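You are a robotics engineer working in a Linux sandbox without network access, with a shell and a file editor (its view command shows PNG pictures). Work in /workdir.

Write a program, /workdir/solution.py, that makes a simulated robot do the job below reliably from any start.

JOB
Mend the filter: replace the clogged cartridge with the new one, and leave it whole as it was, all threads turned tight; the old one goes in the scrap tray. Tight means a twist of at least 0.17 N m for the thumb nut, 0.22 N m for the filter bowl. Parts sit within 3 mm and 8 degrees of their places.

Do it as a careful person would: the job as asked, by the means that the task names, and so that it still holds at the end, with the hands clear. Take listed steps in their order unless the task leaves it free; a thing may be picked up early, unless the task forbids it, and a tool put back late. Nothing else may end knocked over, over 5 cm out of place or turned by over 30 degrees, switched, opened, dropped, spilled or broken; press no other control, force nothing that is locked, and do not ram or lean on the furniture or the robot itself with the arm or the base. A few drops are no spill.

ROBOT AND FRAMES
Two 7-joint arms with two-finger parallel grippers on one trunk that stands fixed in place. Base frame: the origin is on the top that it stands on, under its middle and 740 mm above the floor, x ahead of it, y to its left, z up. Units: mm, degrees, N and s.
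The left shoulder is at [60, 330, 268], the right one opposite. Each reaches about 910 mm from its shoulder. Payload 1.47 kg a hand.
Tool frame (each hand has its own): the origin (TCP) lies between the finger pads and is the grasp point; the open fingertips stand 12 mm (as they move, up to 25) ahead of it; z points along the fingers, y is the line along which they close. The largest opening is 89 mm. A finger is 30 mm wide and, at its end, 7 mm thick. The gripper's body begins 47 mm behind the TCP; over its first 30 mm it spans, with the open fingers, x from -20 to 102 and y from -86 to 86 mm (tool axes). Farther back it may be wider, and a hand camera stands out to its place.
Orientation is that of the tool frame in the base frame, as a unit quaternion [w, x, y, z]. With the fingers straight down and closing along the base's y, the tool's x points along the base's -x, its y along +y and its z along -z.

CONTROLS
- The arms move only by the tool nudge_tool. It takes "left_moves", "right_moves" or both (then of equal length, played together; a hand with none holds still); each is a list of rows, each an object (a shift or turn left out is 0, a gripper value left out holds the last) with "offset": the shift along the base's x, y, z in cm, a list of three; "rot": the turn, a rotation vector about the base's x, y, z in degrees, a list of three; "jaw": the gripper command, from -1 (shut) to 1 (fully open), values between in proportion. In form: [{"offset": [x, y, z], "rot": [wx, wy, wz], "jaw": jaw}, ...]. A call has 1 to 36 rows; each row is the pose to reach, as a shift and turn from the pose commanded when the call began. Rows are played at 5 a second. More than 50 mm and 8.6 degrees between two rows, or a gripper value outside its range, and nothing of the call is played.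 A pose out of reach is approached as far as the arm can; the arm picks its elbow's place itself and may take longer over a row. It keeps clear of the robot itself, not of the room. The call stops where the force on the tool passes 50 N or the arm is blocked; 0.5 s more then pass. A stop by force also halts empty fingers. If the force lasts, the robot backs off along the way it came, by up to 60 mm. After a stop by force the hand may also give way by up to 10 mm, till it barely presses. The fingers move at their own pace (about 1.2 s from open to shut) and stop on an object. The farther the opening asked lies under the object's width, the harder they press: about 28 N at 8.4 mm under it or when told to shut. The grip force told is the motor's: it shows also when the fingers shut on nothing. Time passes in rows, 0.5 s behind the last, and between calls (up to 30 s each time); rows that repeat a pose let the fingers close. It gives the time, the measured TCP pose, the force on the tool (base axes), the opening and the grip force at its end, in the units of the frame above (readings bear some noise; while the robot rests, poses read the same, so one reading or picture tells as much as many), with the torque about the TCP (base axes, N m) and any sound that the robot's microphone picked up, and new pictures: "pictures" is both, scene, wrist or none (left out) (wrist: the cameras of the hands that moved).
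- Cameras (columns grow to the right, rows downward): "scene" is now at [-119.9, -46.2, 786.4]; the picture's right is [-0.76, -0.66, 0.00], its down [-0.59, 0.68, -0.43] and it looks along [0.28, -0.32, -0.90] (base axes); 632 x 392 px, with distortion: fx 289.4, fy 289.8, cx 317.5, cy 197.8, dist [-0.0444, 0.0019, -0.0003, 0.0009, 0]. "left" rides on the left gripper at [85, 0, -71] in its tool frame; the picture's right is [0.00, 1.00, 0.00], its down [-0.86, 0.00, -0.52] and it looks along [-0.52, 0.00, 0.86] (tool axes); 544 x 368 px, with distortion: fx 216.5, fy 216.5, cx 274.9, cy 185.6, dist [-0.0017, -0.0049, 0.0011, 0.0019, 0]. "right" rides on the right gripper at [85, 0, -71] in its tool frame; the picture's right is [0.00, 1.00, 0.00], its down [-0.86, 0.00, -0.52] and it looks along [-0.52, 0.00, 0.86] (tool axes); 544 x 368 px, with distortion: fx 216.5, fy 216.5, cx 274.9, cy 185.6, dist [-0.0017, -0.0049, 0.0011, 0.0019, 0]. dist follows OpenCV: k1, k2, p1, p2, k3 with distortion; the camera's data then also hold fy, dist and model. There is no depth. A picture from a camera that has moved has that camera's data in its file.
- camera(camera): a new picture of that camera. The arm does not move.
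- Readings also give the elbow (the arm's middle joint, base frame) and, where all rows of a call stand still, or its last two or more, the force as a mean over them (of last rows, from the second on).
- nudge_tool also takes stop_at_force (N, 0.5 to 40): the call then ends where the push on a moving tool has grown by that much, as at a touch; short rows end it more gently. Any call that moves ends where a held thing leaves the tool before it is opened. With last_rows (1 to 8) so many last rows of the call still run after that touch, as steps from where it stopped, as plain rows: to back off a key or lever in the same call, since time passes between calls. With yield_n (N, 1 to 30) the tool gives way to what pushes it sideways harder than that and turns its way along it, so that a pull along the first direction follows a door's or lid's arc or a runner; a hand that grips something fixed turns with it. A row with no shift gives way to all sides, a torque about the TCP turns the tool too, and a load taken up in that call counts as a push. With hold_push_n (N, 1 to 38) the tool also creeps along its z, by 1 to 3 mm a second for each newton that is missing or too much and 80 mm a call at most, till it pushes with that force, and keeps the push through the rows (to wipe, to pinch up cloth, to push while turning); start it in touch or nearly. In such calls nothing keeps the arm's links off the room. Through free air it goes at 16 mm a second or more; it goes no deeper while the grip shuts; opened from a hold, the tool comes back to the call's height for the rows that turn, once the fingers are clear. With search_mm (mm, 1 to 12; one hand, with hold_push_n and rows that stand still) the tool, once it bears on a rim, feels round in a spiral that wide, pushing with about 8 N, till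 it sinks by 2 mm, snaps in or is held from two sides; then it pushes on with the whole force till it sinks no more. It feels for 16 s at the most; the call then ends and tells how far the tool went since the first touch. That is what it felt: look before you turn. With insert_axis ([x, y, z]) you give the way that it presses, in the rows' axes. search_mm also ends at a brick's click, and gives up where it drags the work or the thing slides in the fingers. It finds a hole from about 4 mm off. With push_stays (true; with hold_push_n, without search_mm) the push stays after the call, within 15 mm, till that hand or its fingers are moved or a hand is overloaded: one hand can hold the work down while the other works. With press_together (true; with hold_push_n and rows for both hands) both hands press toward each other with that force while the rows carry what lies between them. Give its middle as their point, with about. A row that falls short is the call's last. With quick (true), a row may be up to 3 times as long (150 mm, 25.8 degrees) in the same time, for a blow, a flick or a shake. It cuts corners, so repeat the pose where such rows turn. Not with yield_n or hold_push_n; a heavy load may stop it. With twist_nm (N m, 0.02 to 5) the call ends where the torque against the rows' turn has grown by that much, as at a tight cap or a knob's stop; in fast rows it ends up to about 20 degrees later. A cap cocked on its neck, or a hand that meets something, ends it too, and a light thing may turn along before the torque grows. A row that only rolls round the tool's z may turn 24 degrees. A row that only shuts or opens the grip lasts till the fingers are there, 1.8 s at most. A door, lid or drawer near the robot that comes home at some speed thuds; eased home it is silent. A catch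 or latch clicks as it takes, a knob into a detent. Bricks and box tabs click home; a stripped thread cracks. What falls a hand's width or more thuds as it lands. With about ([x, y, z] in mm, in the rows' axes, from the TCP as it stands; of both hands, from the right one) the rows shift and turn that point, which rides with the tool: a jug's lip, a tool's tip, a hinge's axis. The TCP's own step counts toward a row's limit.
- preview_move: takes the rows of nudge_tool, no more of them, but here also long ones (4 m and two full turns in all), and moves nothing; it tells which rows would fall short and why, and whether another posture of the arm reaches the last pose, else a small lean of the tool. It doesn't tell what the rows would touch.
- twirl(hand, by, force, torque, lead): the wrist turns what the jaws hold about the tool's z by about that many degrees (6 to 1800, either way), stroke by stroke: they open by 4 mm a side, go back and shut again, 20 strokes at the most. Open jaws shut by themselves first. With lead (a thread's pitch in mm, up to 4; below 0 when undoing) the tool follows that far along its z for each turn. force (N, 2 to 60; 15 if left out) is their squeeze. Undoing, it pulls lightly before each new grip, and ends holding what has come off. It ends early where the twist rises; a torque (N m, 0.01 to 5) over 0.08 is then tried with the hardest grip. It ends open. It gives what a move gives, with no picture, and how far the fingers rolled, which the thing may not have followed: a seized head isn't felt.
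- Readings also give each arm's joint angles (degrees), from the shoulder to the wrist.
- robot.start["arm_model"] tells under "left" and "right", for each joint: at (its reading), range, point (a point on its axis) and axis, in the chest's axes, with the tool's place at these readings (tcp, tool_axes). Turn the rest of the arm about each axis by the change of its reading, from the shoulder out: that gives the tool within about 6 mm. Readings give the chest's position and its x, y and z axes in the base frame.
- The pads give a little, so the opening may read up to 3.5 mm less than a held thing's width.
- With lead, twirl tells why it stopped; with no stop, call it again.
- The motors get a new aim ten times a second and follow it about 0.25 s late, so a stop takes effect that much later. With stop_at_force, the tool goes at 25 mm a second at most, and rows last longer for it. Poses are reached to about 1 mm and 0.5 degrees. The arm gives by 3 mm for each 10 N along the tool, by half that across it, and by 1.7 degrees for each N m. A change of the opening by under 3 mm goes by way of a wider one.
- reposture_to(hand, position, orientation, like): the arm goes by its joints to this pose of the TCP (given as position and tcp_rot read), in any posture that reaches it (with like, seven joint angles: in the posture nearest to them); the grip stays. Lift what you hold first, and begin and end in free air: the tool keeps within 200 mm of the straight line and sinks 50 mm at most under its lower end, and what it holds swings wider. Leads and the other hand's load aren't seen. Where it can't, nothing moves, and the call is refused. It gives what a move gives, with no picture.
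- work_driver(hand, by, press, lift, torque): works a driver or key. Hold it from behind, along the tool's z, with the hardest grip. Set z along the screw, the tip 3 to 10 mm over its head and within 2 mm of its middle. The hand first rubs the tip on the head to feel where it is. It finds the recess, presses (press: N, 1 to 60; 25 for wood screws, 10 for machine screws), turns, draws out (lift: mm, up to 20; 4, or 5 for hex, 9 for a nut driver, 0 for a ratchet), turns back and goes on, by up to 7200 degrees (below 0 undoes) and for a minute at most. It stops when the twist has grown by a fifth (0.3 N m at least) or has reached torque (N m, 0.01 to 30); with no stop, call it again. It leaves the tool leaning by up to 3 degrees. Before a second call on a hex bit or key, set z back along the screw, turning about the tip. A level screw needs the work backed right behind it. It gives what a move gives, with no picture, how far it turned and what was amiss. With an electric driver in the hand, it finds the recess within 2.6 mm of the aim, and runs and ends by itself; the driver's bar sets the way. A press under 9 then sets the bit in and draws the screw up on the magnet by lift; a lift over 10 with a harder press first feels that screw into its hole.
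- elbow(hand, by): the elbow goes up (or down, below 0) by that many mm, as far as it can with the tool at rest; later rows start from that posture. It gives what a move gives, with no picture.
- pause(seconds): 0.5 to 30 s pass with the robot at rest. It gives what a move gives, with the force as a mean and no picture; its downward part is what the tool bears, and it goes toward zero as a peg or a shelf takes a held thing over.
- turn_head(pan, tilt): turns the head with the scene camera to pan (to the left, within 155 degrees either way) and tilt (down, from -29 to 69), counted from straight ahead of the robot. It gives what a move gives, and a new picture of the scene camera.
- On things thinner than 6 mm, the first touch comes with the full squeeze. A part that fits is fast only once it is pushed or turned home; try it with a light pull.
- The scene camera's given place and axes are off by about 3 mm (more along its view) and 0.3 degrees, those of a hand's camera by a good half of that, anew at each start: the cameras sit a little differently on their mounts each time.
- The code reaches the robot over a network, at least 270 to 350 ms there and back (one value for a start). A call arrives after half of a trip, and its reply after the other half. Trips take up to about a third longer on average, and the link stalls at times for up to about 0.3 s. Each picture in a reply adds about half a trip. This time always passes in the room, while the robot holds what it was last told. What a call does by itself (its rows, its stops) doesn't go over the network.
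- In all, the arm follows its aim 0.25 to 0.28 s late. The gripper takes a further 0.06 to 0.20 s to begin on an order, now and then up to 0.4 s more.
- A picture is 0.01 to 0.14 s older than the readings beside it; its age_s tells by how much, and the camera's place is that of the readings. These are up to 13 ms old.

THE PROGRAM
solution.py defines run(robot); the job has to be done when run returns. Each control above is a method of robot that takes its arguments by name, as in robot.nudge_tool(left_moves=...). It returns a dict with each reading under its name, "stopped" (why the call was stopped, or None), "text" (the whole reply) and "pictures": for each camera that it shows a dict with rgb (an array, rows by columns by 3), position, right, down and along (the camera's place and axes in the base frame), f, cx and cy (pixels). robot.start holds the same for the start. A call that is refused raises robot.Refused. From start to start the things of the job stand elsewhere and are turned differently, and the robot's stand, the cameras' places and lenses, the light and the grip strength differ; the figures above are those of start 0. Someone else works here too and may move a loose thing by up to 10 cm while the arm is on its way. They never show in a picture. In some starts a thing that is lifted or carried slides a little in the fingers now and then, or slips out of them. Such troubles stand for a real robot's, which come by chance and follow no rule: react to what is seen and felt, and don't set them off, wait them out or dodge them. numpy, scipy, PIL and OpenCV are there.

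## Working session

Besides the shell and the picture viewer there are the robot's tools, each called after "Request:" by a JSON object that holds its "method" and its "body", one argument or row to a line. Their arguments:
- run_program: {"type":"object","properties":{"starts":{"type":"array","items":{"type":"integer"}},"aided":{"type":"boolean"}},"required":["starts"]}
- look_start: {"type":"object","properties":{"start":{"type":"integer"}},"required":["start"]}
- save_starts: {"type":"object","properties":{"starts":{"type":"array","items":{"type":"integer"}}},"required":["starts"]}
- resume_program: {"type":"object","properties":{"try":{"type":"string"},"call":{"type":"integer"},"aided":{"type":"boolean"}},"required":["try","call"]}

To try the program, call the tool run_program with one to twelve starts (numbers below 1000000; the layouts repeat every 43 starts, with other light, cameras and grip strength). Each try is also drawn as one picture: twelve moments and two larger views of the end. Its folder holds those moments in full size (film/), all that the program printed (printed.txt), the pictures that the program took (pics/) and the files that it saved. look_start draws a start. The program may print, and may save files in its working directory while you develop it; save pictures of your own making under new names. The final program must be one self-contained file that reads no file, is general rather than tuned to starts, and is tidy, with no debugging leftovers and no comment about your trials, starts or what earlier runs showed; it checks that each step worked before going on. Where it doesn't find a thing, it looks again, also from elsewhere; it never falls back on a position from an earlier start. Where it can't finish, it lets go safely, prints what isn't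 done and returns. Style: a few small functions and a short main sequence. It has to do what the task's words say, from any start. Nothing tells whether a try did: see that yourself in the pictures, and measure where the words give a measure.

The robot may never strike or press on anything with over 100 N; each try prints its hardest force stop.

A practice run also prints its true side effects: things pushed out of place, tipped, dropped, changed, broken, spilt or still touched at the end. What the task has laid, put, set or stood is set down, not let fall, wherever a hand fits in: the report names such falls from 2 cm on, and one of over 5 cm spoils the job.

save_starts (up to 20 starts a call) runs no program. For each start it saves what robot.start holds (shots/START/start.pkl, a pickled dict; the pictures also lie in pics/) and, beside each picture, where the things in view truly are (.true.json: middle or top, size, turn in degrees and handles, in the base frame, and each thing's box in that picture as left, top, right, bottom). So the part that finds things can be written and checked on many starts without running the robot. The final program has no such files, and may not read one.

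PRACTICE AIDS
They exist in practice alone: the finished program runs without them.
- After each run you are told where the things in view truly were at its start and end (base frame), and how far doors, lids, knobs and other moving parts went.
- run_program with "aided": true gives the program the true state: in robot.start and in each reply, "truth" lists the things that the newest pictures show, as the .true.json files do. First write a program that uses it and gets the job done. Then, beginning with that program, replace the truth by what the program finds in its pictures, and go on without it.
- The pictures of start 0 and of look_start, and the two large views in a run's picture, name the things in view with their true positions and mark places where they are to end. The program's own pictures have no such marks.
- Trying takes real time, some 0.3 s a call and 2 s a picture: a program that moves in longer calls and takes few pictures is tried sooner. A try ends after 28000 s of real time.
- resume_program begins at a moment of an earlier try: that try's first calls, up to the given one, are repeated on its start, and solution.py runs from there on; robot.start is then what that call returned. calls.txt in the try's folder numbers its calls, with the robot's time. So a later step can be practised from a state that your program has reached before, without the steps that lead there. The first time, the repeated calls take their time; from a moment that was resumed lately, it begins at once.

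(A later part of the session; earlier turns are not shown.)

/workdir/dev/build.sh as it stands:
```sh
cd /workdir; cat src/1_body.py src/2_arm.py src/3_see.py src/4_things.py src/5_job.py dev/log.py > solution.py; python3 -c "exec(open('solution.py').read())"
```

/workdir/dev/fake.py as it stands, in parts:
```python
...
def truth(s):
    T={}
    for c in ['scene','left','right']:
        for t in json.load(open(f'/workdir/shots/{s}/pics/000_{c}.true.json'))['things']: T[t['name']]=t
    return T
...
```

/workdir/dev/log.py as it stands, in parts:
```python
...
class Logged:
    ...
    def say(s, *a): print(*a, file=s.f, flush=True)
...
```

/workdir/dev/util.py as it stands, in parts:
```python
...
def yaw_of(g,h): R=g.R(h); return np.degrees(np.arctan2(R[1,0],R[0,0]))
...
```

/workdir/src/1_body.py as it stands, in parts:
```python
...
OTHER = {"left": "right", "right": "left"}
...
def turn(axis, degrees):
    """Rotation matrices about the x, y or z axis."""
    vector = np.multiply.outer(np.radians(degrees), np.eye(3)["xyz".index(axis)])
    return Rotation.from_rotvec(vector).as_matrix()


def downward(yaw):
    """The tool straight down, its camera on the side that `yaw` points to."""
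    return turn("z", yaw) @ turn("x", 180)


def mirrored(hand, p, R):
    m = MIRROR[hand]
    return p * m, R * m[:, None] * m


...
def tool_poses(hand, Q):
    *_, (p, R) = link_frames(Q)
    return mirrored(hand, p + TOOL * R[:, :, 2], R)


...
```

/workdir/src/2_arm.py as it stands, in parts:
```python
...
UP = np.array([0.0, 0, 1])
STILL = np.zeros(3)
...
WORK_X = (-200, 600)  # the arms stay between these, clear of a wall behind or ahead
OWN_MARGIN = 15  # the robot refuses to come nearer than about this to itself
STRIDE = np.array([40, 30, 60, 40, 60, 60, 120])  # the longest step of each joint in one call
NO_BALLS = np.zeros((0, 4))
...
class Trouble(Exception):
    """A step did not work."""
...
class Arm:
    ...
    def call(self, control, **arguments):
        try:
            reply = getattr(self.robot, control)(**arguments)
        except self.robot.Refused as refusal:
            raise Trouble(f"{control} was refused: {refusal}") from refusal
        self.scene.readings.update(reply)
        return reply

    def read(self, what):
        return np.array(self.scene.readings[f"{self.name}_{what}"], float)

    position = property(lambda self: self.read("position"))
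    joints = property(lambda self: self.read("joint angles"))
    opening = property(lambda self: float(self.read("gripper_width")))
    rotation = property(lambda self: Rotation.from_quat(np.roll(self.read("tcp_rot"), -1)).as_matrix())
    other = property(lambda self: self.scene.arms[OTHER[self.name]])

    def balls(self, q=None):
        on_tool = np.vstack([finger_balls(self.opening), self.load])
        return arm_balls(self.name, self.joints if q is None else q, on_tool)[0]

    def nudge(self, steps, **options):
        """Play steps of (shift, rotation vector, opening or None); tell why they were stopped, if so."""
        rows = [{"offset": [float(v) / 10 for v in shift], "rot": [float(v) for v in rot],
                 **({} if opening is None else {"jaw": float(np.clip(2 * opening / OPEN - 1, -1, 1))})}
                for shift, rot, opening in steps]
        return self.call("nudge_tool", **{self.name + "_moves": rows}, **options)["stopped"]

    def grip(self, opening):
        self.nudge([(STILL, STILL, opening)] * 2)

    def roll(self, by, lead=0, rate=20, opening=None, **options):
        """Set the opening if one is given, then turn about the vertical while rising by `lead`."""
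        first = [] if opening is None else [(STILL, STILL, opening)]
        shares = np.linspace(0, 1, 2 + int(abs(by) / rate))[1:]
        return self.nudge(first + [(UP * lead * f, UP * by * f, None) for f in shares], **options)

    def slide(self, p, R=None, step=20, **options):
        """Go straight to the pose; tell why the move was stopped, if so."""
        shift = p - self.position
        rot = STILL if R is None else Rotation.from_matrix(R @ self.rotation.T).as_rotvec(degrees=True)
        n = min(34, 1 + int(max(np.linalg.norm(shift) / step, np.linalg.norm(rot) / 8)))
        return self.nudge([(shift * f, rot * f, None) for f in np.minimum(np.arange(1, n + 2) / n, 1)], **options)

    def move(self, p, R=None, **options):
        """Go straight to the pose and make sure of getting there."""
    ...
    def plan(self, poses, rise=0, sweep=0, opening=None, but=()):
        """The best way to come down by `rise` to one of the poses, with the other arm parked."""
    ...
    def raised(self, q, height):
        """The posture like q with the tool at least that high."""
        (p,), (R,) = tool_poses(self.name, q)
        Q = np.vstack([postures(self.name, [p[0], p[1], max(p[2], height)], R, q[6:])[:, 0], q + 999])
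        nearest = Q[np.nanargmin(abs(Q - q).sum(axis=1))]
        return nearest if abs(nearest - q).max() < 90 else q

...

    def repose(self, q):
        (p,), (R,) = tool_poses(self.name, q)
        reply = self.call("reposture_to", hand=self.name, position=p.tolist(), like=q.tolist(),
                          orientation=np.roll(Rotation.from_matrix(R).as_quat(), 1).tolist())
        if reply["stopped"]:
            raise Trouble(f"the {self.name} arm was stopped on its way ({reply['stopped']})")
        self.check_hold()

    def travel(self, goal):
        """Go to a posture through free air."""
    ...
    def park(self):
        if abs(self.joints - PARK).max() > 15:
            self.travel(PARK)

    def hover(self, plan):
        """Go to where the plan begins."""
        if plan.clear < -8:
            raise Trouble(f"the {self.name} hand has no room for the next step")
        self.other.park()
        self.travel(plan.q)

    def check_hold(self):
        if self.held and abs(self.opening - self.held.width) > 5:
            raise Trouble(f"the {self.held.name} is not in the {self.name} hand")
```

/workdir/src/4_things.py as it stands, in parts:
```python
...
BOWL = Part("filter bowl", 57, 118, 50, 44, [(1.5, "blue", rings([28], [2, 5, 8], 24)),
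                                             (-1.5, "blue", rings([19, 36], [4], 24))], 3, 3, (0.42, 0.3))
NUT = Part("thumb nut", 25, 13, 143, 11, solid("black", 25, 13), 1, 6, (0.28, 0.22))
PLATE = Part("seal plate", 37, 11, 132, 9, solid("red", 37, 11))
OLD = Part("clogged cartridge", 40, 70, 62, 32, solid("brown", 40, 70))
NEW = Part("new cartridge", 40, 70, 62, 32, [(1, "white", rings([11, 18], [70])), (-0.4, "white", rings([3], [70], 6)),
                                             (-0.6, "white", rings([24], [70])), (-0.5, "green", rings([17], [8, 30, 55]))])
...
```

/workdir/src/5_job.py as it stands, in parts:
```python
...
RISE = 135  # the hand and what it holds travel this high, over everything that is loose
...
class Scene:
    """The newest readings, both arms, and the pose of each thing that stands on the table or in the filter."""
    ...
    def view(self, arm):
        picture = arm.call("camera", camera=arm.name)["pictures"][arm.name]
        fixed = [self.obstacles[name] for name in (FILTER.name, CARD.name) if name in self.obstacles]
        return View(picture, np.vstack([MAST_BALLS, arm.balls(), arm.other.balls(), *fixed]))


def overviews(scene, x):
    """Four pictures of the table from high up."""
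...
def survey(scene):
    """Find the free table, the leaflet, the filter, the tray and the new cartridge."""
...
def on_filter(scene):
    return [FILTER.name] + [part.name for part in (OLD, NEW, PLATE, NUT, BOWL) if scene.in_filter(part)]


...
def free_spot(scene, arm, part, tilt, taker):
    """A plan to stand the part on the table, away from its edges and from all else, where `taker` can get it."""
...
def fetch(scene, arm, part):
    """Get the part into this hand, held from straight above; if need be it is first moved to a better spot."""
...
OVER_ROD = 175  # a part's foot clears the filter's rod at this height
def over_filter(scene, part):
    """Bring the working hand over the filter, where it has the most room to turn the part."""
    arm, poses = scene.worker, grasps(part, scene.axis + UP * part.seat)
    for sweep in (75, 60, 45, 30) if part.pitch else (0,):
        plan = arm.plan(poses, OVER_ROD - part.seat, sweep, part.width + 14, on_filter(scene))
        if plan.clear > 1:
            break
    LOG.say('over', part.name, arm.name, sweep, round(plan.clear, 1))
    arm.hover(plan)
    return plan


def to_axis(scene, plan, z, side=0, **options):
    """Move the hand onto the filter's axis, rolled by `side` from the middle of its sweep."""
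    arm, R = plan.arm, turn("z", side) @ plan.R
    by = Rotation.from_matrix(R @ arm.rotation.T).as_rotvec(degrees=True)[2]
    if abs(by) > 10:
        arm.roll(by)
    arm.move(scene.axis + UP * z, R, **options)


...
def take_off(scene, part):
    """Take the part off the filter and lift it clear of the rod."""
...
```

```bash
cd /workdir; grep -n 'scrap' runs/016_start3/log.txt | grep repose | cut -c1-200; cat > dev/x1.py <<'E'


def run(robot):
    sc = Scene(robot); a = sc.arms['right']
    A = np.array([76,8,5,90,-1,82,20.]); B = np.array([145.9,-48.3,-49.7,146.8,143.5,-73,0])
    a.other.park(); a.grip(40); a.travel(A)
    M = np.array([96,-11,-11,109,48,30,20.])
    for name, goal in (('B', B), ('Bup', a.raised(B, 330))):
        for f in (.1,.25,.4,.5,.6,.75,1):
            a.repose(M)
            q = M + (goal - M) * f
            try: a.repose(q); LOG.say('OK', name, f, q, a.joints)
            except Trouble as e:
                LOG.say('NO', name, f, q, tool_poses('right', q)[0])
                continue
            try: a.repose(M)
            except Trouble as e:
                for s in np.linspace(a.joints, M, 6)[1:]:
                    try: a.repose(s)
                    except Trouble: pass
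E
cat > dev/bx.sh <<'E'
cd /workdir; cat src/1_body.py src/2_arm.py src/3_see.py src/4_things.py src/5_job.py $1 dev/log.py > solution.py; python3 -c "exec(open('solution.py').read())"
E
sh dev/bx.sh dev/x1.py
```

```text
258:222 t501 l repose<travel<hover<scrap [ 460.7 -115.5  591.1] yaw-13 tilt77 F [ 0.2 -0.4 -0.2] Tz 0.01 w 39.2 28.0 q [98, -15, -48, 103, 54, 26, -46] qerr2    
259:223 t502 l repose<travel<hover<scrap [502.3  59.1 198.3] yaw-29 tilt44 F [ 0.  -0.6 -0.9] Tz 0.02 w 39.2 28.0 q [78, -2, -54, 134, 65, 32, -66] qerr4    
260:224 t504 l repose<travel<hover<scrap [511.8 164.4 217. ] yaw-6 tilt52 F [-0.4 -0.3 -0.4] Tz 0.01 w 39.2 27.5 q [68, -16, -58, 141, 64, 33, -63] qerr2    
261:225 t505 l repose<travel<hover<scrap [494.5 243.7 221.2] yaw14 tilt63 F [-0.2  0.5 -0.4] Tz 0.02 w 39.2 27.5 q [61, -31, -66, 148, 60, 33, -59] qerr1    
262:226 t507 l repose<travel<hover<scrap [496.3 460.7 233.4] yaw55 tilt63 F [-1.3 -0.1 -0.4] Tz 0.0 w 39.2 27.8 q [30, -32, -54, 151, 84, 18, -68] qerr2    
263:227 t509 l repose<travel<hover<scrap [433.1 551.8 272. ] yaw94 tilt53 F [ 0.4 -0.8 -0.5] Tz 0.01 w 39.2 28.4 q [20, -34, -36, 146, 112, -18, -58] qerr0    
264:228 t511 l repose<travel<hover<scrap [299.8 516.8 290.6] yaw124 tilt34 F [-0.6  0.2 -0.4] Tz 0.0 w 39.2 27.6 q [11, -37, -19, 141, 139, -54, -46] qerr1    
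265:229 t513 l repose<travel<hover<scrap [102.4 502.5 200.7] yaw160 tilt0 F [-0.6 -0.5 -0.3] Tz -0.01 w 39.2 28.5 q [-19, -37, -36, 148, 157, -65, -58] qerr2    
```

Request:
{"method": "run_program", "body": {
  "starts": [1],
  "aided": true
}}

```text
start 1: the program ran to its end; ended at 92 s after 50 calls; force stops 0; side effects: none; picture: runs/017_start1/film.png
truly, at the start (base frame, mm): new cartridge middle [235.0, 207.0, 35.0], turned 140.0 degrees; seal plate middle [150.0, 180.0, 137.0], turned 90.0 degrees; thumb nut middle [150.0, 180.0, 149.0], turned 90.0 degrees; filter bowl middle [150.0, 180.0, 109.0], turned 90.0 degrees; clogged cartridge middle [150.0, 180.0, 97.0], turned 90.0 degrees; scrap tray top [150.0, -150.0, 4.0], turned 90.0 degrees
truly, at the end (base frame, mm): new cartridge middle [235.0, 207.0, 35.0], turned 140.0 degrees; seal plate middle [150.0, 180.0, 137.0], turned 90.0 degrees; thumb nut middle [150.0, 180.0, 149.0], turned 90.0 degrees; filter bowl middle [150.0, 180.0, 109.0], turned 90.0 degrees; clogged cartridge middle [150.0, 180.0, 97.0], turned 90.0 degrees; scrap tray top [150.0, -150.0, 4.0], turned 90.0 degrees
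```

```bash
cd /workdir; grep '^OK\|^NO' runs/017_start1/log.txt | cut -c1-200
```

```text
OK B 0.1 [101.  -14.7 -14.9 112.8  57.5  19.7  18. ] [ 94.3 -14.2  -9.4 112.2  59.4  21.6  17.2]
OK B 0.25 [108.5 -20.3 -20.7 118.5  71.9   4.2  15. ] [105.4 -19.8 -18.5 118.1  74.4   5.6  13.1]
OK B 0.4 [116.  -25.9 -26.5 124.1  86.2 -11.2  12. ] [117.8 -26.6 -27.7 124.9  82.9 -12.   14.5]
OK B 0.5 [121.  -29.6 -30.4 127.9  95.8 -21.5  10. ] [123.7 -30.9 -32.1 129.1  91.6 -23.   13.4]
OK B 0.6 [125.9 -33.4 -34.2 131.7 105.3 -31.8   8. ] [122.4 -32.3 -32.1 131.8 107.  -29.6   7.2]
OK B 0.75 [133.4 -39.  -40.  137.4 119.6 -47.2   5. ] [130.3 -37.4 -38.5 137.1 122.  -45.1   2.8]
OK B 1 [145.9 -48.3 -49.7 146.8 143.5 -73.    0. ] [142.3 -45.6 -48.6 146.6 145.4 -70.8  -3.5]
OK Bup 0.1 [101.  -14.7 -14.9 112.8  57.5  19.7  18. ] [ 99.1 -14.6 -13.3 112.7  58.9  20.2  16.9]
OK Bup 0.25 [108.5 -20.3 -20.7 118.5  71.9   4.2  15. ] [105.1 -19.9 -18.1 118.3  73.1   5.1  14.7]
OK Bup 0.4 [116.  -25.9 -26.5 124.1  86.2 -11.2  12. ] [117.1 -26.5 -27.2 125.1  82.3 -12.   15.5]
OK Bup 0.5 [121.  -29.6 -30.4 127.9  95.8 -21.5  10. ] [123.8 -30.9 -32.2 128.9  92.5 -23.   12.4]
OK Bup 0.6 [125.9 -33.4 -34.2 131.7 105.3 -31.8   8. ] [122.4 -32.1 -32.  131.8 106.9 -29.8   7.4]
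OK Bup 0.75 [133.4 -39.  -40.  137.4 119.6 -47.2   5. ] [130.2 -37.2 -38.3 136.9 122.2 -45.3   2.9]
OK Bup 1 [145.9 -48.3 -49.7 146.8 143.5 -73.    0. ] [142.6 -45.5 -48.5 146.5 145.5 -71.1  -3.1]
```

```bash
cd /workdir; cat > dev/x1.py <<'E'


def run(robot):
    sc = Scene(robot); a = sc.arms['right']
    B = np.array([145.9,-48.3,-49.7,146.8,143.5,-73,0])
    M = np.array([96,-11,-11,109,48,30,20.])
    for name, goal in (('B', B), ('B20', B + [0,0,0,0,0,0,20]), ('B3', B + [0,10,10,-10,0,0,100])):
        for f in (.1,.25,.4,.5,.6,.75,1):
            a.repose(M)
            q = M + (goal - M) * f
            try: a.repose(q); LOG.say('OK', name, f, q, a.joints)
            except Trouble as e:
                LOG.say('NO', name, f, q, tool_poses('right', q)[0])
                continue
            try: a.repose(M)
            except Trouble as e:
                for s in np.linspace(a.joints, M, 6)[1:]:
                    try: a.repose(s)
                    except Trouble: pass
E
sh dev/bx.sh dev/x1.py
```

```text
(no output)
```

Request:
{"method": "resume_program", "body": {
  "try": "runs/016_start1",
  "call": 202,
  "aided": true
}}

```text
start 1: the program ran to its end; ended at 511 s after 48 calls; force stops 0; side effects: wf old is still touched; picture: runs/018_start1/film.png
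truly, at the start (base frame, mm): new cartridge middle [235.0, 207.0, 35.0], turned 140.0 degrees; seal plate middle [150.0, 180.0, 137.0], turned 90.0 degrees; thumb nut middle [150.0, 180.0, 149.0], turned 90.0 degrees; filter bowl middle [150.0, 180.0, 109.0], turned 90.0 degrees; clogged cartridge middle [150.0, 180.0, 97.0], turned 90.0 degrees; scrap tray top [150.0, -150.0, 4.0], turned 90.0 degrees
truly, at the end (base frame, mm): new cartridge middle [235.0, 207.0, 35.0], turned 140.0 degrees; thumb nut middle [9.0, 160.0, 7.0], turned -135.0 degrees; filter bowl middle [280.0, 79.0, 59.0], turned -164.0 degrees; clogged cartridge middle [67.0, 285.0, 509.0], turned 43.0 degrees; scrap tray top [150.0, -150.0, 4.0], turned 90.0 degrees
```

```bash
cd /workdir; grep '^OK\|^NO\|CRASH' runs/018_start1/log.txt | cut -c1-200; grep -m2 REFUSED runs/018_start1/log.txt
```

```text
OK B 0.1 [101.  -14.7 -14.9 112.8  57.5  19.7  18. ] [ 98.2 -14.6 -12.5 112.8  59.   20.2  17.2]
OK B 0.25 [108.5 -20.3 -20.7 118.5  71.9   4.2  15. ] [104.5 -19.7 -17.6 118.   74.5   5.6  13.5]
NO B 0.4 [116.  -25.9 -26.5 124.1  86.2 -11.2  12. ] [[216.1 182.5 507.8]]
NO B 0.5 [121.  -29.6 -30.4 127.9  95.8 -21.5  10. ] [[241.5 147.2 455.9]]
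NO B 0.6 [125.9 -33.4 -34.2 131.7 105.3 -31.8   8. ] [[251.1 104.7 392.2]]
NO B 0.75 [133.4 -39.  -40.  137.4 119.6 -47.2   5. ] [[232.6  24.4 294.4]]
NO B 1 [145.9 -48.3 -49.7 146.8 143.5 -73.    0. ] [[ 149.8 -150.2  200.7]]
OK B20 0.1 [101.  -14.7 -14.9 112.8  57.5  19.7  20. ] [102.9 -14.8 -16.5 112.7  57.   19.4  20.4]
OK B20 0.25 [108.5 -20.3 -20.7 118.5  71.9   4.2  20. ] [104.7 -19.8 -17.6 118.1  74.7   5.4  18.4]
NO B20 0.4 [116.  -25.9 -26.5 124.1  86.2 -11.2  20. ] [[216.1 182.5 507.8]]
NO B20 0.5 [121.  -29.6 -30.4 127.9  95.8 -21.5  20. ] [[241.5 147.2 455.9]]
NO B20 0.6 [125.9 -33.4 -34.2 131.7 105.3 -31.8  20. ] [[251.1 104.7 392.2]]
NO B20 0.75 [133.4 -39.  -40.  137.4 119.6 -47.2  20. ] [[232.6  24.4 294.4]]
NO B20 1 [145.9 -48.3 -49.7 146.8 143.5 -73.   20. ] [[ 149.8 -150.2  200.7]]
OK B3 0.1 [101.  -13.7 -13.9 111.8  57.5  19.7  28. ] [ 98.4 -13.6 -11.5 111.7  57.9  19.8  27.9]
OK B3 0.25 [108.5 -17.8 -18.2 116.   71.9   4.2  40. ] [105.1 -17.4 -15.6 115.6  74.6   5.6  37.9]
NO B3 0.4 [116.  -21.9 -22.5 120.1  86.2 -11.2  52. ] [[175.3 205.4 528.7]]
NO B3 0.5 [121.  -24.6 -25.4 122.9  95.8 -21.5  60. ] [[196.9 175.6 488.3]]
NO B3 0.6 [125.9 -27.4 -28.2 125.7 105.3 -31.8  68. ] [[207.5 138.4 436.9]]
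NO B3 0.75 [133.4 -31.5 -32.5 129.9 119.6 -47.2  80. ] [[199.   66.6 354.1]]
NO B3 1 [145.9 -38.3 -39.7 136.8 143.5 -73.  100. ] [[139.6 -93.2 262.9]]
8 reposture_to repose REFUSED it found no way there; nothing moved
10 reposture_to repose REFUSED it found no way there; nothing moved
```

```bash
cd /workdir; cat > /tmp/a.py <<'E'
exec(open('/workdir/src/1_body.py').read())
np.set_printoptions(precision=0,suppress=True,linewidth=200)
def show(h,A,B):
    Q=np.linspace(A,B,9); p,R=tool_poses(h,Q)
    print('tilt',np.degrees(np.arccos(-R[:,2,2])),'z',p[:,2]); 
    r=Rotation.from_matrix(R); print('  rot from start',np.degrees((r*r[0].inv()).magnitude()), 'dev',np.linalg.norm(p-np.linspace(p[0],p[-1],9),axis=1))
M=[96,-11,-11,109,48,30,20.]
show('right',[76,8,5,90,-1,82,20],M)
show('right',M,[108.5,-20.3,-20.7,118.5,71.9,4.2,15.])
show('right',M,[116.,-25.9,-26.5,124.1,86.2,-11.2,12.])
show('right',M,[145.9,-48.3,-49.7,146.8,143.5,-73,0])
print('ok in 3'); show('left',[30,-32,-54,151,84,18,-68],[20,-34,-36,146,112,-18,-58])
show('left',[98,-15,-48,103,54,26,-46],[78,-2,-54,134,65,32,-66])
E
python3 /tmp/a.py; grep -B3 -A1 '^222 t501' runs/016_start3/log.txt | cut -c1-200
```

```text
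tilt [ 0.  8. 17. 25. 34. 42. 50. 57. 64.] z [333. 348. 367. 390. 416. 444. 471. 498. 521.]
  rot from start [ 0.  9. 17. 26. 35. 43. 52. 61. 69.] dev [ 0. 22. 39. 49. 53. 50. 41. 24.  0.]
tilt [64. 67. 70. 72. 74. 76. 78. 79. 80.] z [521. 530. 538. 545. 550. 553. 554. 553. 550.]
  rot from start [ 0.  4.  8. 12. 16. 20. 24. 28. 31.] dev [ 0.  7. 12. 16. 17. 16. 13.  7.  0.]
tilt [64. 69. 73. 76. 78. 80. 80. 80. 78.] z [521. 535. 546. 553. 554. 551. 542. 527. 508.]
  rot from start [ 0.  6. 13. 19. 25. 31. 37. 43. 49.] dev [ 0. 18. 32. 40. 43. 40. 32. 19.  0.]
tilt [64. 74. 80. 79. 72. 59. 42. 22.  0.] z [521. 550. 551. 518. 456. 375. 294. 231. 201.]
  rot from start [  0.  16.  31.  46.  60.  73.  86.  97. 109.] dev [  0.  84. 144. 178. 184. 166. 125.  68.   0.]
ok in 3
tilt [63. 62. 61. 60. 59. 58. 56. 55. 53.] z [232. 238. 244. 249. 253. 257. 261. 264. 267.]
  rot from start [ 0.  6. 11. 17. 22. 28. 33. 38. 44.] dev [ 0.  9. 15. 19. 20. 19. 15.  9.  0.]
tilt [77. 72. 68. 63. 59. 55. 51. 47. 43.] z [590. 537. 485. 433. 382. 332. 285. 240. 197.]
  rot from start [ 0.  5. 10. 14. 19. 23. 28. 32. 36.] dev [ 0. 18. 31. 39. 42. 39. 31. 18.  0.]
220 t492 l slide<move<pick<fetch [480.7 144.2 198.1] yaw-80 tilt0 F [ 0.1 -0.5 -0.8] Tz -0.04 w 39.2 27.7 q      [160.0, -280.0]
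221 camera left peek<pick<fetch<scrap clogg(481,141,171 y-129 t0)
   in hand clogged cartridge [3.2 0.2 0.2] tilt 0
222 t501 l repose<travel<hover<scrap [ 460.7 -115.5  591.1] yaw-13 tilt77 F [ 0.2 -0.4 -0.2] Tz 0.01 w 39.2 28.0 q [98, -15, -48, 103, 54, 26, -46] qerr2    
223 t502 l repose<travel<hover<scrap [502.3  59.1 198.3] yaw-29 tilt44 F [ 0.  -0.6 -0.9] Tz 0.02 w 39.2 28.0 q [78, -2, -54, 134, 65, 32, -66] qerr4    
```

```bash
cd /workdir; python3 - <<'E'
import re
s=open('src/2_arm.py').read()
s=s.replace("OWN_MARGIN = 15 ","OWN_MARGIN = 22 ")
s=s.replace('''    def repose(self, q):
        (p,), (R,) = tool_poses(self.name, q)
        reply = self.call("reposture_to", hand=self.name, position=p.tolist(), like=q.tolist(),
                          orientation=np.roll(Rotation.from_matrix(R).as_quat(), 1).tolist())
        if reply["stopped"]:
            raise Trouble(f"the {self.name} arm was stopped on its way ({reply['stopped']})")
        self.check_hold()
''','''    def repose(self, q, halvings=3):
        """Go to a near posture; a step that the robot refuses is made in two halves."""
        (p,), (R,) = tool_poses(self.name, q)
        try:
            stopped = self.call("reposture_to", hand=self.name, position=p.tolist(), like=q.tolist(),
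                                orientation=np.roll(Rotation.from_matrix(R).as_quat(), 1).tolist())["stopped"]
        except Trouble:
            if not halvings:
                raise
            self.repose((self.joints + q) / 2, halvings - 1)
            return self.repose(q, halvings - 1)
        self.check_hold()
        if stopped:
            raise Trouble(f"the {self.name} arm was stopped on its way ({stopped})")
''')
s=s.replace('''    other = property(lambda self: self.scene.arms[OTHER[self.name]])
''','''    yaw = property(lambda self: yaw_of(self.rotation))
    other = property(lambda self: self.scene.arms[OTHER[self.name]])
''')
open('src/2_arm.py','w').write(s)
s=open('src/1_body.py').read()
s=s.replace('''def mirrored(''','''def yaw_of(R):
    return np.degrees(np.arctan2(R[1, 0], R[0, 0]))


def wrapped(degrees):
    return (degrees + 180) % 360 - 180


def mirrored(''')
open('src/1_body.py','w').write(s)
s=open('src/5_job.py').read()
s=s.replace('''    arm, R = plan.arm, turn("z", side) @ plan.R
    by = Rotation.from_matrix(R @ arm.rotation.T).as_rotvec(degrees=True)[2]
    if abs(by) > 10:
        arm.roll(by)
    arm.move(scene.axis + UP * z, R, **options)
''','''    arm, yaw = plan.arm, yaw_of(plan.R) + side
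    if abs(wrapped(yaw - arm.yaw)) > 10:
        arm.roll(wrapped(yaw - arm.yaw))
    short = wrapped(yaw - arm.yaw)
    if abs(short) > 10:  # the robot keeps clear of itself here
        yaw = arm.yaw - 5 * np.sign(short)
    arm.move(scene.axis + UP * z, downward(yaw), **options)
''')
open('src/5_job.py','w').write(s)
E
sh dev/build.sh; timeout 550 python3 dev/ft2.py 12 14 23 27 2>&1 | cut -c1-900
```

```text
   over filter bowl left 30 -2.7;   spot filter bowl [  20. -160.    0.] 21 0;   over thumb nut left 45 4.8;   spot thumb nut [ 280. -160.    0.] 32 1;   over seal plate left 0 12.7;   spot seal plate [-120. -210.    0.] 25 1;   over clogged cartridge left 0 11.9;   spot clogged cartridge [170.  80.   0.] 28 0;   fetch clogged cartridge right 42.2 0;   fetch new cartridge left 56.1 45;   over new cartridge left 0 11.9;   fetch seal plate left 28.7 45;   over seal plate left 0 12.7;   fetch thumb nut left 42.6 45;   over thumb nut left 45 4.8;   fetch filter bowl left 22.5 45;   over filter bowl left 30 -2.7;
 12 calls 268 cpu 43.6
   over filter bowl right 30 -2.7;   spot filter bowl [290. 190.   0.] 23 0;   over thumb nut right 45 4.8;   spot thumb nut [ 20. 160.   0.] 27 0;   over seal plate right 0 12.2;   spot seal plate [230.  70.   0.] 25 0;   over clogged cartridge right 0 12.4;   spot clogged cartridge [430. 190.   0.] 28 0;   fetch clogged cartridge left 48.1 0;   fetch new cartridge right -1.7 0;     other left 21.3;   spot new cartridge [180. -50.   0.] 28 0;   fetch new cartridge right 34.3 45;   over new cartridge right 0 12.4;   fetch seal plate right 32.9 45;   over seal plate right 0 12.7;   fetch thumb nut right 27.1 45;   over thumb nut right 45 6.2;   fetch filter bowl right 56.4 45;   over filter bowl right 30 -2.7;
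 14 calls 279 cpu 44.0
   over filter bowl right 30 -2.7;   spot filter bowl [220.  10.   0.] 23 0;   over thumb nut right 45 4.8;   spot thumb nut [ 240. -130.    0.] 31 0;   over seal plate right 0 12.2;   spot seal plate [ 10. 180.   0.] 17 0;   over clogged cartridge right 0 11.9;   spot clogged cartridge [ 310. -250.    0.] 28 0;   fetch clogged cartridge left 74.2 0;   fetch new cartridge right 19.6 0;   over new cartridge right 0 11.9;   fetch seal plate right 16.7 45;   over seal plate right 0 12.7;   fetch thumb nut right 42.6 45;   over thumb nut right 45 4.8;   fetch filter bowl right 63.1 45;   over filter bowl right 30 -2.7;
 23 calls 256 cpu 36.1
   over filter bowl left 75 19.7;   spot filter bowl [-120. -270.    0.] 13 0;   over thumb nut left 75 21.4;   spot thumb nut [ 130. -110.    0.] 21 0;   over seal plate left 0 36.3;   spot seal plate [-120.  140.    0.] 23 0;   over clogged cartridge left 0 31.1;   spot clogged cartridge [160.  60.   0.] 25 1;   fetch clogged cartridge right 32.4 0;   fetch new cartridge left -1.3 0;     other right 15.8;   spot new cartridge [160.  90.   0.] 28 1;   fetch new cartridge left 36.1 45;   over new cartridge left 0 31.6;   fetch seal plate left 23.0 45;   over seal plate left 0 36.3;   fetch thumb nut left 21.4 45;   over thumb nut left 75 21.4;   fetch filter bowl left 13.4 45;   over filter bowl left 75 19.7;
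 27 calls 314 cpu 41.7
```

```bash
cd /workdir; python3 - <<'E'
s=open('src/5_job.py').read()
s=s.replace('''    for sweep in (75, 60, 45, 30) if part.pitch else (0,):
        plan = arm.plan(poses, OVER_ROD - part.seat, sweep, part.width + 14, on_filter(scene))
        if plan.clear > 1:
            break
    LOG.say('over', part.name, arm.name, sweep, round(plan.clear, 1))
''','''    plans = [arm.plan(poses, OVER_ROD - part.seat, sweep, part.width + 14, on_filter(scene))
             for sweep in ((75, 60, 45, 30) if part.pitch else (0,))]
    plan = max(plans, key=lambda plan: min(plan.clear, 2) + 0.1 * plan.sweep)
    LOG.say('over', part.name, arm.name, plan.sweep, [round(p.clear, 1) for p in plans])
''')
open('src/5_job.py','w').write(s)
E
cat > dev/x2.py <<'E'


RNG = np.random.default_rng()
def drop(scene, arm):
    part = arm.held
    plan, spot = free_spot(scene, arm, part, 0, scene.worker)
    arm.hover(plan)
    d = turn('z', RNG.uniform(0, 360))[:, 0] * (RNG.uniform(25, 45) if part.height > 20 else RNG.uniform(10, 35))
    arm.slide(plan.p + UP * RISE - d * 2.5)
    arm.nudge([(d * k, STILL, part.width + 14) for k in (1, 2, 3, 4)])
    arm.held, arm.load = None, NO_BALLS
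    scene.view(arm)
    arm.slide(arm.position * [1, 1, 0] + UP * 300)
    scene.view(arm)
    overviews(scene, 360)
    t = LOG.truth.get(part.name); LOG.say('DROPPED', part.name, spot, d, t)
    c = np.array(t['centre'], float)
    scene.obstacles[part.name] = np.array([[*c, part.height / 2 + 10]])
    for yaw in RNG.uniform(0, 360, 2):
        plan = arm.plan([(c * [1, 1, 0] + UP * (part.width / 2 + RISE), downward(yaw + a)) for a in (0, 30, -30)])
        if plan.clear > 5:
            arm.hover(plan); scene.view(arm)
    LOG.say('LATER', LOG.truth.get(part.name))


def run(robot):
    scene = Scene(robot)
    survey(scene)
    for part in (BOWL, NUT, PLATE, OLD):
        take_off(scene, part)
        drop(scene, scene.worker)
    fetch(scene, scene.worker, NEW)
    drop(scene, scene.worker)
E
sh dev/bx.sh dev/x2.py
```

```text
(no output)
```

Request:
{"method": "run_program", "body": {
  "starts": [12,14,27,2,4,6,9,10],
  "aided": true
}}

```text
start 12: the program ran to its end; ended at 56 s after 29 calls; force stops 0; side effects: none; picture: runs/019_start12/film.png
truly, at the start (base frame, mm): new cartridge middle [207.0, -50.0, 35.0], turned -54.0 degrees; seal plate middle [150.0, -220.0, 137.0], turned 90.0 degrees; thumb nut middle [150.0, -220.0, 149.0], turned 90.0 degrees; filter bowl middle [150.0, -220.0, 109.0], turned 90.0 degrees; clogged cartridge middle [150.0, -220.0, 97.0], turned 90.0 degrees; scrap tray top [150.0, -550.0, 4.0], turned 90.0 degrees; scrap tray middle [150.0, -550.0, 20.0], turned 90.0 degrees
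truly, at the end (base frame, mm): new cartridge middle [207.0, -50.0, 35.0], turned -54.0 degrees; seal plate middle [150.0, -220.0, 137.0], turned 90.0 degrees; thumb nut middle [150.0, -220.0, 149.0], turned 90.0 degrees; filter bowl middle [150.0, -220.0, 109.0], turned 90.0 degrees; clogged cartridge middle [150.0, -220.0, 97.0], turned 90.0 degrees; scrap tray top [150.0, -550.0, 4.0], turned 90.0 degrees; scrap tray middle [150.0, -550.0, 20.0], turned 90.0 degrees
CRASH Trouble('the left hand stopped 3 mm short (out of reach)')

start 14: the program ran to its end; ended at 239 s after 125 calls; force stops 0; side effects: none; picture: runs/019_start14/film.png
truly, at the start (base frame, mm): new cartridge middle [127.0, -7.0, 35.0], turned 57.0 degrees; seal plate middle [150.0, 220.0, 137.0], turned -90.0 degrees; thumb nut middle [150.0, 220.0, 149.0], turned -90.0 degrees; filter bowl middle [150.0, 220.0, 109.0], turned -90.0 degrees; clogged cartridge middle [150.0, 220.0, 97.0], turned -90.0 degrees; leaflet middle [416.0, -133.0, 133.0], turned -96.0 degrees; scrap tray middle [150.0, 550.0, 20.0], turned -90.0 degrees
truly, at the end (base frame, mm): new cartridge middle [127.0, -7.0, 35.0], turned 57.0 degrees; seal plate middle [150.0, 220.0, 137.0], turned -90.0 degrees; thumb nut middle [150.0, 220.0, 149.0], turned -90.0 degrees; filter bowl middle [273.0, 327.0, 59.0], turned -27.0 degrees; clogged cartridge middle [150.0, 220.0, 97.0], turned -90.0 degrees; scrap tray top [150.0, 550.0, 4.0], turned -90.0 degrees; scrap tray middle [150.0, 550.0, 20.0], turned -90.0 degrees
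CRASH Trouble('reposture_to was refused: it found no way there; nothing moved')

start 27: the program ran to its end; ended at 378 s after 180 calls; force stops 0; side effects: none; picture: runs/019_start27/film.png
truly, at the start (base frame, mm): new cartridge middle [48.0, 91.0, 35.0], turned -1.0 degrees; seal plate middle [0.0, -170.0, 137.0], turned 90.0 degrees; thumb nut middle [0.0, -170.0, 149.0], turned 90.0 degrees; filter bowl middle [0.0, -170.0, 109.0], turned 90.0 degrees; clogged cartridge middle [0.0, -170.0, 97.0], turned 90.0 degrees; scrap tray top [0.0, -500.0, 4.0], turned 90.0 degrees
truly, at the end (base frame, mm): new cartridge middle [48.0, 91.0, 35.0], turned -1.0 degrees; seal plate middle [0.0, -170.0, 138.0], turned 90.0 degrees; thumb nut middle [-111.0, -279.0, 7.0], turned -45.0 degrees; filter bowl middle [127.0, -150.0, 29.0], turned -135.0 degrees; clogged cartridge middle [0.0, -170.0, 97.0], turned 90.0 degrees; scrap tray top [0.0, -500.0, 4.0], turned 90.0 degrees; scrap tray middle [0.0, -500.0, 20.0], turned 90.0 degrees; leaflet middle [-193.0, 100.0, 133.0], turned 100.0 degrees
CRASH Trouble('the right arm finds no clear way')

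start 2: the program ran to its end; ended at 874 s after 330 calls; force stops 0; side effects: wf new on the floor; wf old was dropped, not set down; picture: runs/019_start2/film.png
truly, at the start (base frame, mm): new cartridge middle [260.0, 313.0, 35.0], turned -37.0 degrees; seal plate middle [150.0, 180.0, 137.0], turned 90.0 degrees; thumb nut middle [150.0, 180.0, 149.0], turned 90.0 degrees; filter bowl middle [150.0, 180.0, 109.0], turned 90.0 degrees; clogged cartridge middle [150.0, 180.0, 97.0], turned 90.0 degrees; scrap tray top [150.0, -150.0, 4.0], turned 90.0 degrees
truly, at the end (base frame, mm): new cartridge middle [354.0, 265.0, -720.0], turned 139.0 degrees; thumb nut middle [311.0, 108.0, 13.0], turned -135.0 degrees; filter bowl middle [5.0, 198.0, 59.0], turned -100.0 degrees; clogged cartridge middle [326.0, 45.0, 35.0], turned 93.0 degrees; scrap tray top [150.0, -150.0, 4.0], turned 90.0 degrees

start 4: the program ran to its end; ended at 369 s after 177 calls; force stops 0; side effects: wf nut on the floor; wf bowl on the floor; picture: runs/019_start4/film.png
truly, at the start (base frame, mm): new cartridge middle [110.0, 130.0, 35.0], turned 69.0 degrees; seal plate middle [0.0, -170.0, 137.0], turned 90.0 degrees; thumb nut middle [0.0, -170.0, 149.0], turned 90.0 degrees; filter bowl middle [0.0, -170.0, 109.0], turned 90.0 degrees; clogged cartridge middle [0.0, -170.0, 97.0], turned 90.0 degrees
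truly, at the end (base frame, mm): new cartridge middle [110.0, 130.0, 35.0], turned 69.0 degrees; seal plate middle [0.0, -170.0, 138.0], turned 90.0 degrees; filter bowl middle [615.0, -95.0, -711.0], turned -76.0 degrees; clogged cartridge middle [0.0, -170.0, 97.0], turned 90.0 degrees; scrap tray middle [0.0, -500.0, 20.0], turned 90.0 degrees
CRASH Trouble('reposture_to was refused: it found no way there; nothing moved')

start 6: the program ran to its end; ended at 370 s after 170 calls; force stops 0; side effects: wf bowl on the floor; picture: runs/019_start6/film.png
truly, at the start (base frame, mm): new cartridge middle [132.0, -82.0, 35.0], turned -101.0 degrees; seal plate middle [0.0, -170.0, 137.0], turned 90.0 degrees; thumb nut middle [0.0, -170.0, 149.0], turned 90.0 degrees; filter bowl middle [0.0, -170.0, 109.0], turned 90.0 degrees; clogged cartridge middle [0.0, -170.0, 97.0], turned 90.0 degrees; scrap tray top [0.0, -500.0, 4.0], turned 90.0 degrees
truly, at the end (base frame, mm): new cartridge middle [132.0, -82.0, 35.0], turned -101.0 degrees; seal plate middle [0.0, -170.0, 138.0], turned 90.0 degrees; thumb nut middle [-169.0, -237.0, 7.0], turned -165.0 degrees; filter bowl middle [1330.0, 317.0, -711.0], turned -79.0 degrees; clogged cartridge middle [0.0, -170.0, 97.0], turned 90.0 degrees; scrap tray top [0.0, -500.0, 4.0], turned 90.0 degrees; scrap tray middle [0.0, -500.0, 20.0], turned 90.0 degrees; leaflet middle [-250.0, 79.0, 133.0], turned 103.0 degrees
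CRASH Trouble('the right arm finds no clear way')

start 9: the program ran to its end; ended at 459 s after 218 calls; force stops 0; side effects: wf plate on the floor; picture: runs/019_start9/film.png
truly, at the start (base frame, mm): new cartridge middle [77.0, -106.0, 35.0], turned -66.0 degrees; seal plate middle [0.0, -170.0, 137.0], turned 90.0 degrees; thumb nut middle [0.0, -170.0, 149.0], turned 90.0 degrees; filter bowl middle [0.0, -170.0, 109.0], turned 90.0 degrees; clogged cartridge middle [0.0, -170.0, 97.0], turned 90.0 degrees
truly, at the end (base frame, mm): new cartridge middle [77.0, -106.0, 35.0], turned -66.0 degrees; seal plate middle [-9.0, -552.0, -734.0], turned 113.0 degrees; filter bowl middle [97.0, 116.0, 59.0], turned -125.0 degrees; clogged cartridge middle [0.0, -170.0, 97.0], turned 90.0 degrees; scrap tray middle [0.0, -500.0, 20.0], turned 90.0 degrees
CRASH Trouble('reposture_to was refused: it found no way there; nothing moved')

start 10: the program ran to its end; ended at 166 s after 86 calls; force stops 0; side effects: none; picture: runs/019_start10/film.png
truly, at the start (base frame, mm): new cartridge middle [174.0, -267.0, 35.0], turned 126.0 degrees; filter bowl middle [100.0, -170.0, 109.0], turned 90.0 degrees; clogged cartridge middle [100.0, -170.0, 97.0], turned 90.0 degrees
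truly, at the end (base frame, mm): new cartridge middle [174.0, -267.0, 35.0], turned 126.0 degrees; seal plate middle [100.0, -170.0, 137.0], turned 90.0 degrees; thumb nut middle [100.0, -170.0, 149.0], turned 90.0 degrees; filter bowl middle [-160.0, -171.0, 29.0], turned 59.0 degrees; clogged cartridge middle [100.0, -170.0, 97.0], turned 90.0 degrees; leaflet middle [-212.0, 93.0, 133.0], turned 96.0 degrees
CRASH Trouble('reposture_to was refused: it found no way there; nothing moved')
```

```bash
cd /workdir; grep -v '^  File\|^    [a-z^~ ]' runs/019_start12/log.txt | tail -n 14 | sed 's/hand out of reach, approached as far as the arm can//' | cut -c1-270; for s in 14 4 9 10; do echo == $s; grep -m1 -B2 -A5 'REFUSED' runs/019_start$s/log.txt | cut -c1-200; done
```

```text
21 t43 l slide<move<to_axis<take_off [ 154.2 -219.8  145.4] yaw0 tilt0 F [0.5 0.1 0.7] Tz -0.01 w 80.9 0.1 q   {'stop_at_force': 5}   [30.0, -90.0]
22 t45 l roll<to_axis<feel_axis<take_off [ 153.7 -220.3  145.5] yaw45 tilt0 F [ 0.5  0.3 -0.1] Tz -0.02 w 80.9 0.0 q      [70.0, -50.0]
23 t46 l slide<move<to_axis<feel_axis [ 154.1 -220.1  145.1] yaw45 tilt0 F [ 0.1  0.1 -0.4] Tz 0.03 w 80.9 0.0 q      [70.0, -50.0]
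24 t48 l grip<feel_axis<take_off [ 151.7 -218.5  145.6] yaw45 tilt0 F [-2.9  4.4  1.9] Tz 0.09 w 56.8 27.6 q      [140.0, -50.0]
axis [ 152.  -218.2    0. ]
25 t51 l grip<feel_axis<take_off [ 151.6 -218.4  145.5] yaw45 tilt0 F [-0.1 -0.2 -0.3] Tz 0.0 w 71.2 0.0 q      [70.0, -50.0]
26 t52 l roll<to_axis<feel_axis<take_off [ 153.8 -220.2  145.6] yaw-37 tilt0 F [-0.1  0.  -0.1] Tz 0.0 w 71.2 0.1 q [55, 24, 30, 103, -14, 57, 53]    {'left ': 'row 5 (row 5: the arm would meet the other arm; short by 0.0 mm and 8.0 degrees)'} [0.0, -130.0]
27 t54 l slide<move<to_axis<feel_axis [ 153.8 -220.2  145.7] yaw-37 tilt0 F [0.3 0.  0.5] Tz 0.01 w 71.2 0.0 q [55, 24, 29, 103, -14, 57, 53]    {'left ': 'row 1 (row 1: the arm would meet the other arm; short by 1.0 mm and 4.0 degrees)'} [0.0, -130.0]
28 t55 l slide<move<to_axis<feel_axis [ 153.8 -220.2  145.7] yaw-37 tilt0 F [ 0.2  0.9 -0.4] Tz 0.0 w 71.2 0.0 q [55, 24, 29, 103, -14, 57, 53]    {'left ': 'row 1 (row 1: the arm would meet the other arm; short by 1.0 mm and 4.0 degrees)'} [0.0, -130.0]
29 t56 l slide<move<to_axis<feel_axis [ 153.8 -220.2  145.7] yaw-37 tilt0 F [ 1.2  0.5 -0.1] Tz -0.02 w 71.2 0.0 q [55, 24, 29, 103, -14, 57, 53]    {'left ': 'row 1 (row 1: the arm would meet the other arm; short by 1.0 mm and 4.0 degrees)'} [0.0, -130.0]
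CRASH Traceback (most recent call last):
<run_path>.Trouble: the left hand stopped 3 mm short (out of reach)

cpu 6.4
== 14
118 t233 r repose<travel<hover<over_filter [270.1 314.9 241.1] yaw110 tilt9 F [-0.3  0.3  0.8] Tz -0.01 w 39.6 0.1 q [69, 36, 4, 67, -2, 68, -37] qerr1    
119 t235 r repose<travel<hover<over_filter [253.2 284.9 307.5] yaw59 tilt18 F [0.5 0.1 0.2] Tz -0.02 w 39.6 0.0 q [69, 19, 5, 85, -3, 58, 15] qerr2    
120 reposture_to repose<travel<hover<over_filter REFUSED it found no way there; nothing moved
121 t237 r repose<repose<travel<hover [200.9 257.5 250.3] yaw49 tilt9 F [-0.3 -0.7  0.7] Tz 0.03 w 39.6 0.0 q [66, 19, 12, 92, -5, 61, 30] qerr0    
122 reposture_to repose<repose<travel<hover REFUSED it found no way there; nothing moved
123 t238 r repose<repose<repose<travel [175.  240.2 225.4] yaw45 tilt4 F [-0.3  1.2 -0.1] Tz -0.03 w 39.6 0.1 q [65, 19, 16, 95, -6, 62, 38] qerr1    
124 reposture_to repose<repose<repose<travel REFUSED it found no way there; nothing moved
125 reposture_to repose<repose<repose<repose REFUSED it found no way there; nothing moved
== 4
172 t367 l slide<drop [ 122.  -156.9  163.7] yaw-100 tilt0 F [0.1 0.3 0.5] Tz 0.01 w 38.3 0.0 q [81, 8, 1, 118, 0, 54, -17]    {'left hand out of reach, approached as far as the arm can': 'row 1 (row 
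173 camera left view<drop thumb(-514,-373,-727 y40 t90)
174 reposture_to repose<travel<overviews<drop REFUSED it found no way there; nothing moved
175 reposture_to repose<repose<travel<overviews REFUSED it found no way there; nothing moved
176 reposture_to repose<repose<repose<travel REFUSED it found no way there; nothing moved
177 reposture_to repose<repose<repose<repose REFUSED it found no way there; nothing moved
CRASH Traceback (most recent call last):
  File "solution.py", line 174, in call
== 9
213 t457 l slide<drop [ 115.8 -210.5  187.7] yaw0 tilt0 F [ 0.6 -0.1 -0.3] Tz -0.04 w 51.0 0.1 q [80, 16, 4, 104, -2, 60, 85]    {'left hand out of reach, approached as far as the arm can': 'row 2 (ro
214 camera left view<drop 
215 reposture_to repose<travel<overviews<drop REFUSED it found no way there; nothing moved
216 reposture_to repose<repose<travel<overviews REFUSED it found no way there; nothing moved
217 reposture_to repose<repose<repose<travel REFUSED it found no way there; nothing moved
218 reposture_to repose<repose<repose<repose REFUSED it found no way there; nothing moved
CRASH Traceback (most recent call last):
  File "solution.py", line 174, in call
== 10
80 t162 r repose<travel<overviews<drop [  78.6 -506.5 1136.4] yaw-95 tilt176 F [-0.1 -0.9 -0.1] Tz 0.0 w 88.7 0.1 q [88, -36, -3, 52, 4, -12, -4] qerr3    
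81 t164 r repose<travel<overviews<drop [ 208.7 -181.1 1043. ] yaw-131 tilt117 F [ 0.4  0.1 -0.6] Tz 0.0 w 88.7 0.0 q [59, -34, -5, 70, -2, 26, -3] qerr2    
82 reposture_to repose<travel<overviews<drop REFUSED it found no way there; nothing moved
83 t165 r repose<repose<travel<overviews [ 342.5 -145.3  901.3] yaw101 tilt88 F [-0.3 -0.6 -0.2] Tz -0.01 w 88.7 0.0 q [42, -32, -4, 79, -1, 45, -6] qerr1    
84 reposture_to repose<repose<travel<overviews REFUSED it found no way there; nothing moved
85 reposture_to repose<repose<repose<travel REFUSED it found no way there; nothing moved
86 reposture_to repose<repose<repose<repose REFUSED it found no way there; nothing moved
CRASH Traceback (most recent call last):
```

```bash
cd /workdir; for s in 27 6; do echo == $s; grep -v '^  File\|^    [a-z^~ ]' runs/019_start$s/log.txt | tail -n 8 | cut -c1-200;  grep 'line' runs/019_start$s/log.txt | awk '{print $NF}' | tr '\n' ' '; done; grep -h 'DROPPED' runs/019_*/log.txt | cut -c1-260
```

```text
== 27
177 t374 l drop [-109.6 -240.9  161.9] yaw-120 tilt0 F [-1.4  0.4  0. ] Tz 0.01 w 39.1 0.0 q [65, 41, 56, 89, -36, 69, 8]    {'heard': 'thud'} [190.0, -40.0]
178 camera left view<drop thumb(-111,-279,7 y-45 t180)
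179 t378 l slide<drop [-108.  -239.8  300.8] yaw-120 tilt0 F [-0.3  0.1  0.3] Tz -0.04 w 39.1 0.0 q      [190.0, -180.0]
180 camera left view<drop 
CRASH Traceback (most recent call last):
<run_path>.Trouble: the right arm finds no clear way

cpu 44.4
run run drop overviews travel == 6
167 t366 l drop [ -95.2 -265.2  162.8] yaw-120 tilt0 F [-0.7 -0.1  0.5] Tz -0.01 w 38.8 0.0 q [67, 44, 54, 83, -36, 72, 5]    {'heard': 'thud'} [190.0, -30.0]
168 camera left view<drop thumb(-169,-237,7 y-165 t0)
169 t369 l slide<drop [ -94.5 -265.   299.8] yaw-120 tilt0 F [0.7 0.2 0.4] Tz -0.02 w 38.8 0.1 q      [180.0, -180.0]
170 camera left view<drop 
CRASH Traceback (most recent call last):
<run_path>.Trouble: the right arm finds no clear way

cpu 47.6
run run drop overviews travel DROPPED filter bowl [290. 260.   0.] [  7.3 -28.5   0. ] {'name': 'filter bowl', 'centre': [273.0, 327.0, 59.0], 'size': [57.0, 57.0, 118.0], 'yaw': -27.0, 'tilt': 0, 'foot_top_z': [0.0, 118.0]}
DROPPED filter bowl [ 10. 170.   0.] [ 11.3 -37.6   0. ] {'name': 'filter bowl', 'centre': [5.0, 198.0, 59.0], 'size': [57.0, 57.0, 118.0], 'yaw': -100.0, 'tilt': 0, 'foot_top_z': [0.0, 118.0]}
DROPPED thumb nut [280. 110.   0.] [-8.1 25.8  0. ] {'name': 'thumb nut', 'centre': [311.0, 108.0, 13.0], 'size': [25.0, 25.0, 13.0], 'yaw': -135.0, 'tilt': 90, 'foot_top_z': [-5.0, 30.0]}
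DROPPED seal plate [-120. -140.    0.] [-0.5 21.5  0. ] {'name': 'seal plate', 'centre': [-116.0, -190.0, 6.0], 'size': [37.0, 37.0, 11.0], 'yaw': -84.0, 'tilt': 180, 'foot_top_z': [0.0, 11.0]}
DROPPED clogged cartridge [240.  20.   0.] [-20.8 -22.9   0. ] {'name': 'clogged cartridge', 'centre': [326.0, 45.0, 35.0], 'size': [40.0, 40.0, 70.0], 'yaw': 93.0, 'tilt': 0, 'foot_top_z': [0.0, 70.0]}
DROPPED new cartridge [290. 230.   0.] [-11.5  35.7   0. ] {'name': 'new cartridge', 'centre': [354.0, 265.0, -720.0], 'size': [40.0, 40.0, 70.0], 'yaw': 139.0, 'tilt': 90, 'foot_top_z': [-742.0, -698.0]}
DROPPED filter bowl [ 140. -140.    0.] [-13.5  30.1   0. ] {'name': 'filter bowl', 'centre': [127.0, -150.0, 29.0], 'size': [57.0, 57.0, 118.0], 'yaw': -135.0, 'tilt': 90, 'foot_top_z': [-6.0, 63.0]}
DROPPED filter bowl [ 140. -140.    0.] [-26.1  32.8   0. ] {'name': 'filter bowl', 'centre': [615.0, -95.0, -711.0], 'size': [57.0, 57.0, 118.0], 'yaw': -76.0, 'tilt': 90, 'foot_top_z': [-752.0, -671.0]}
DROPPED filter bowl [160.  90.   0.] [28.9 -5.4  0. ] {'name': 'filter bowl', 'centre': [1330.0, 317.0, -711.0], 'size': [57.0, 57.0, 118.0], 'yaw': -79.0, 'tilt': 90, 'foot_top_z': [-752.0, -671.0]}
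DROPPED filter bowl [160.  90.   0.] [ 37.8 -16.5   0. ] {'name': 'filter bowl', 'centre': [97.0, 116.0, 59.0], 'size': [57.0, 57.0, 118.0], 'yaw': -125.0, 'tilt': 0, 'foot_top_z': [0.0, 118.0]}
DROPPED thumb nut [-130. -250.    0.] [-4.5 34.6  0. ] {'name': 'thumb nut', 'centre': [-107.0, -312.0, 7.0], 'size': [25.0, 25.0, 13.0], 'yaw': -171.0, 'tilt': 0, 'foot_top_z': [0.0, 13.0]}
```

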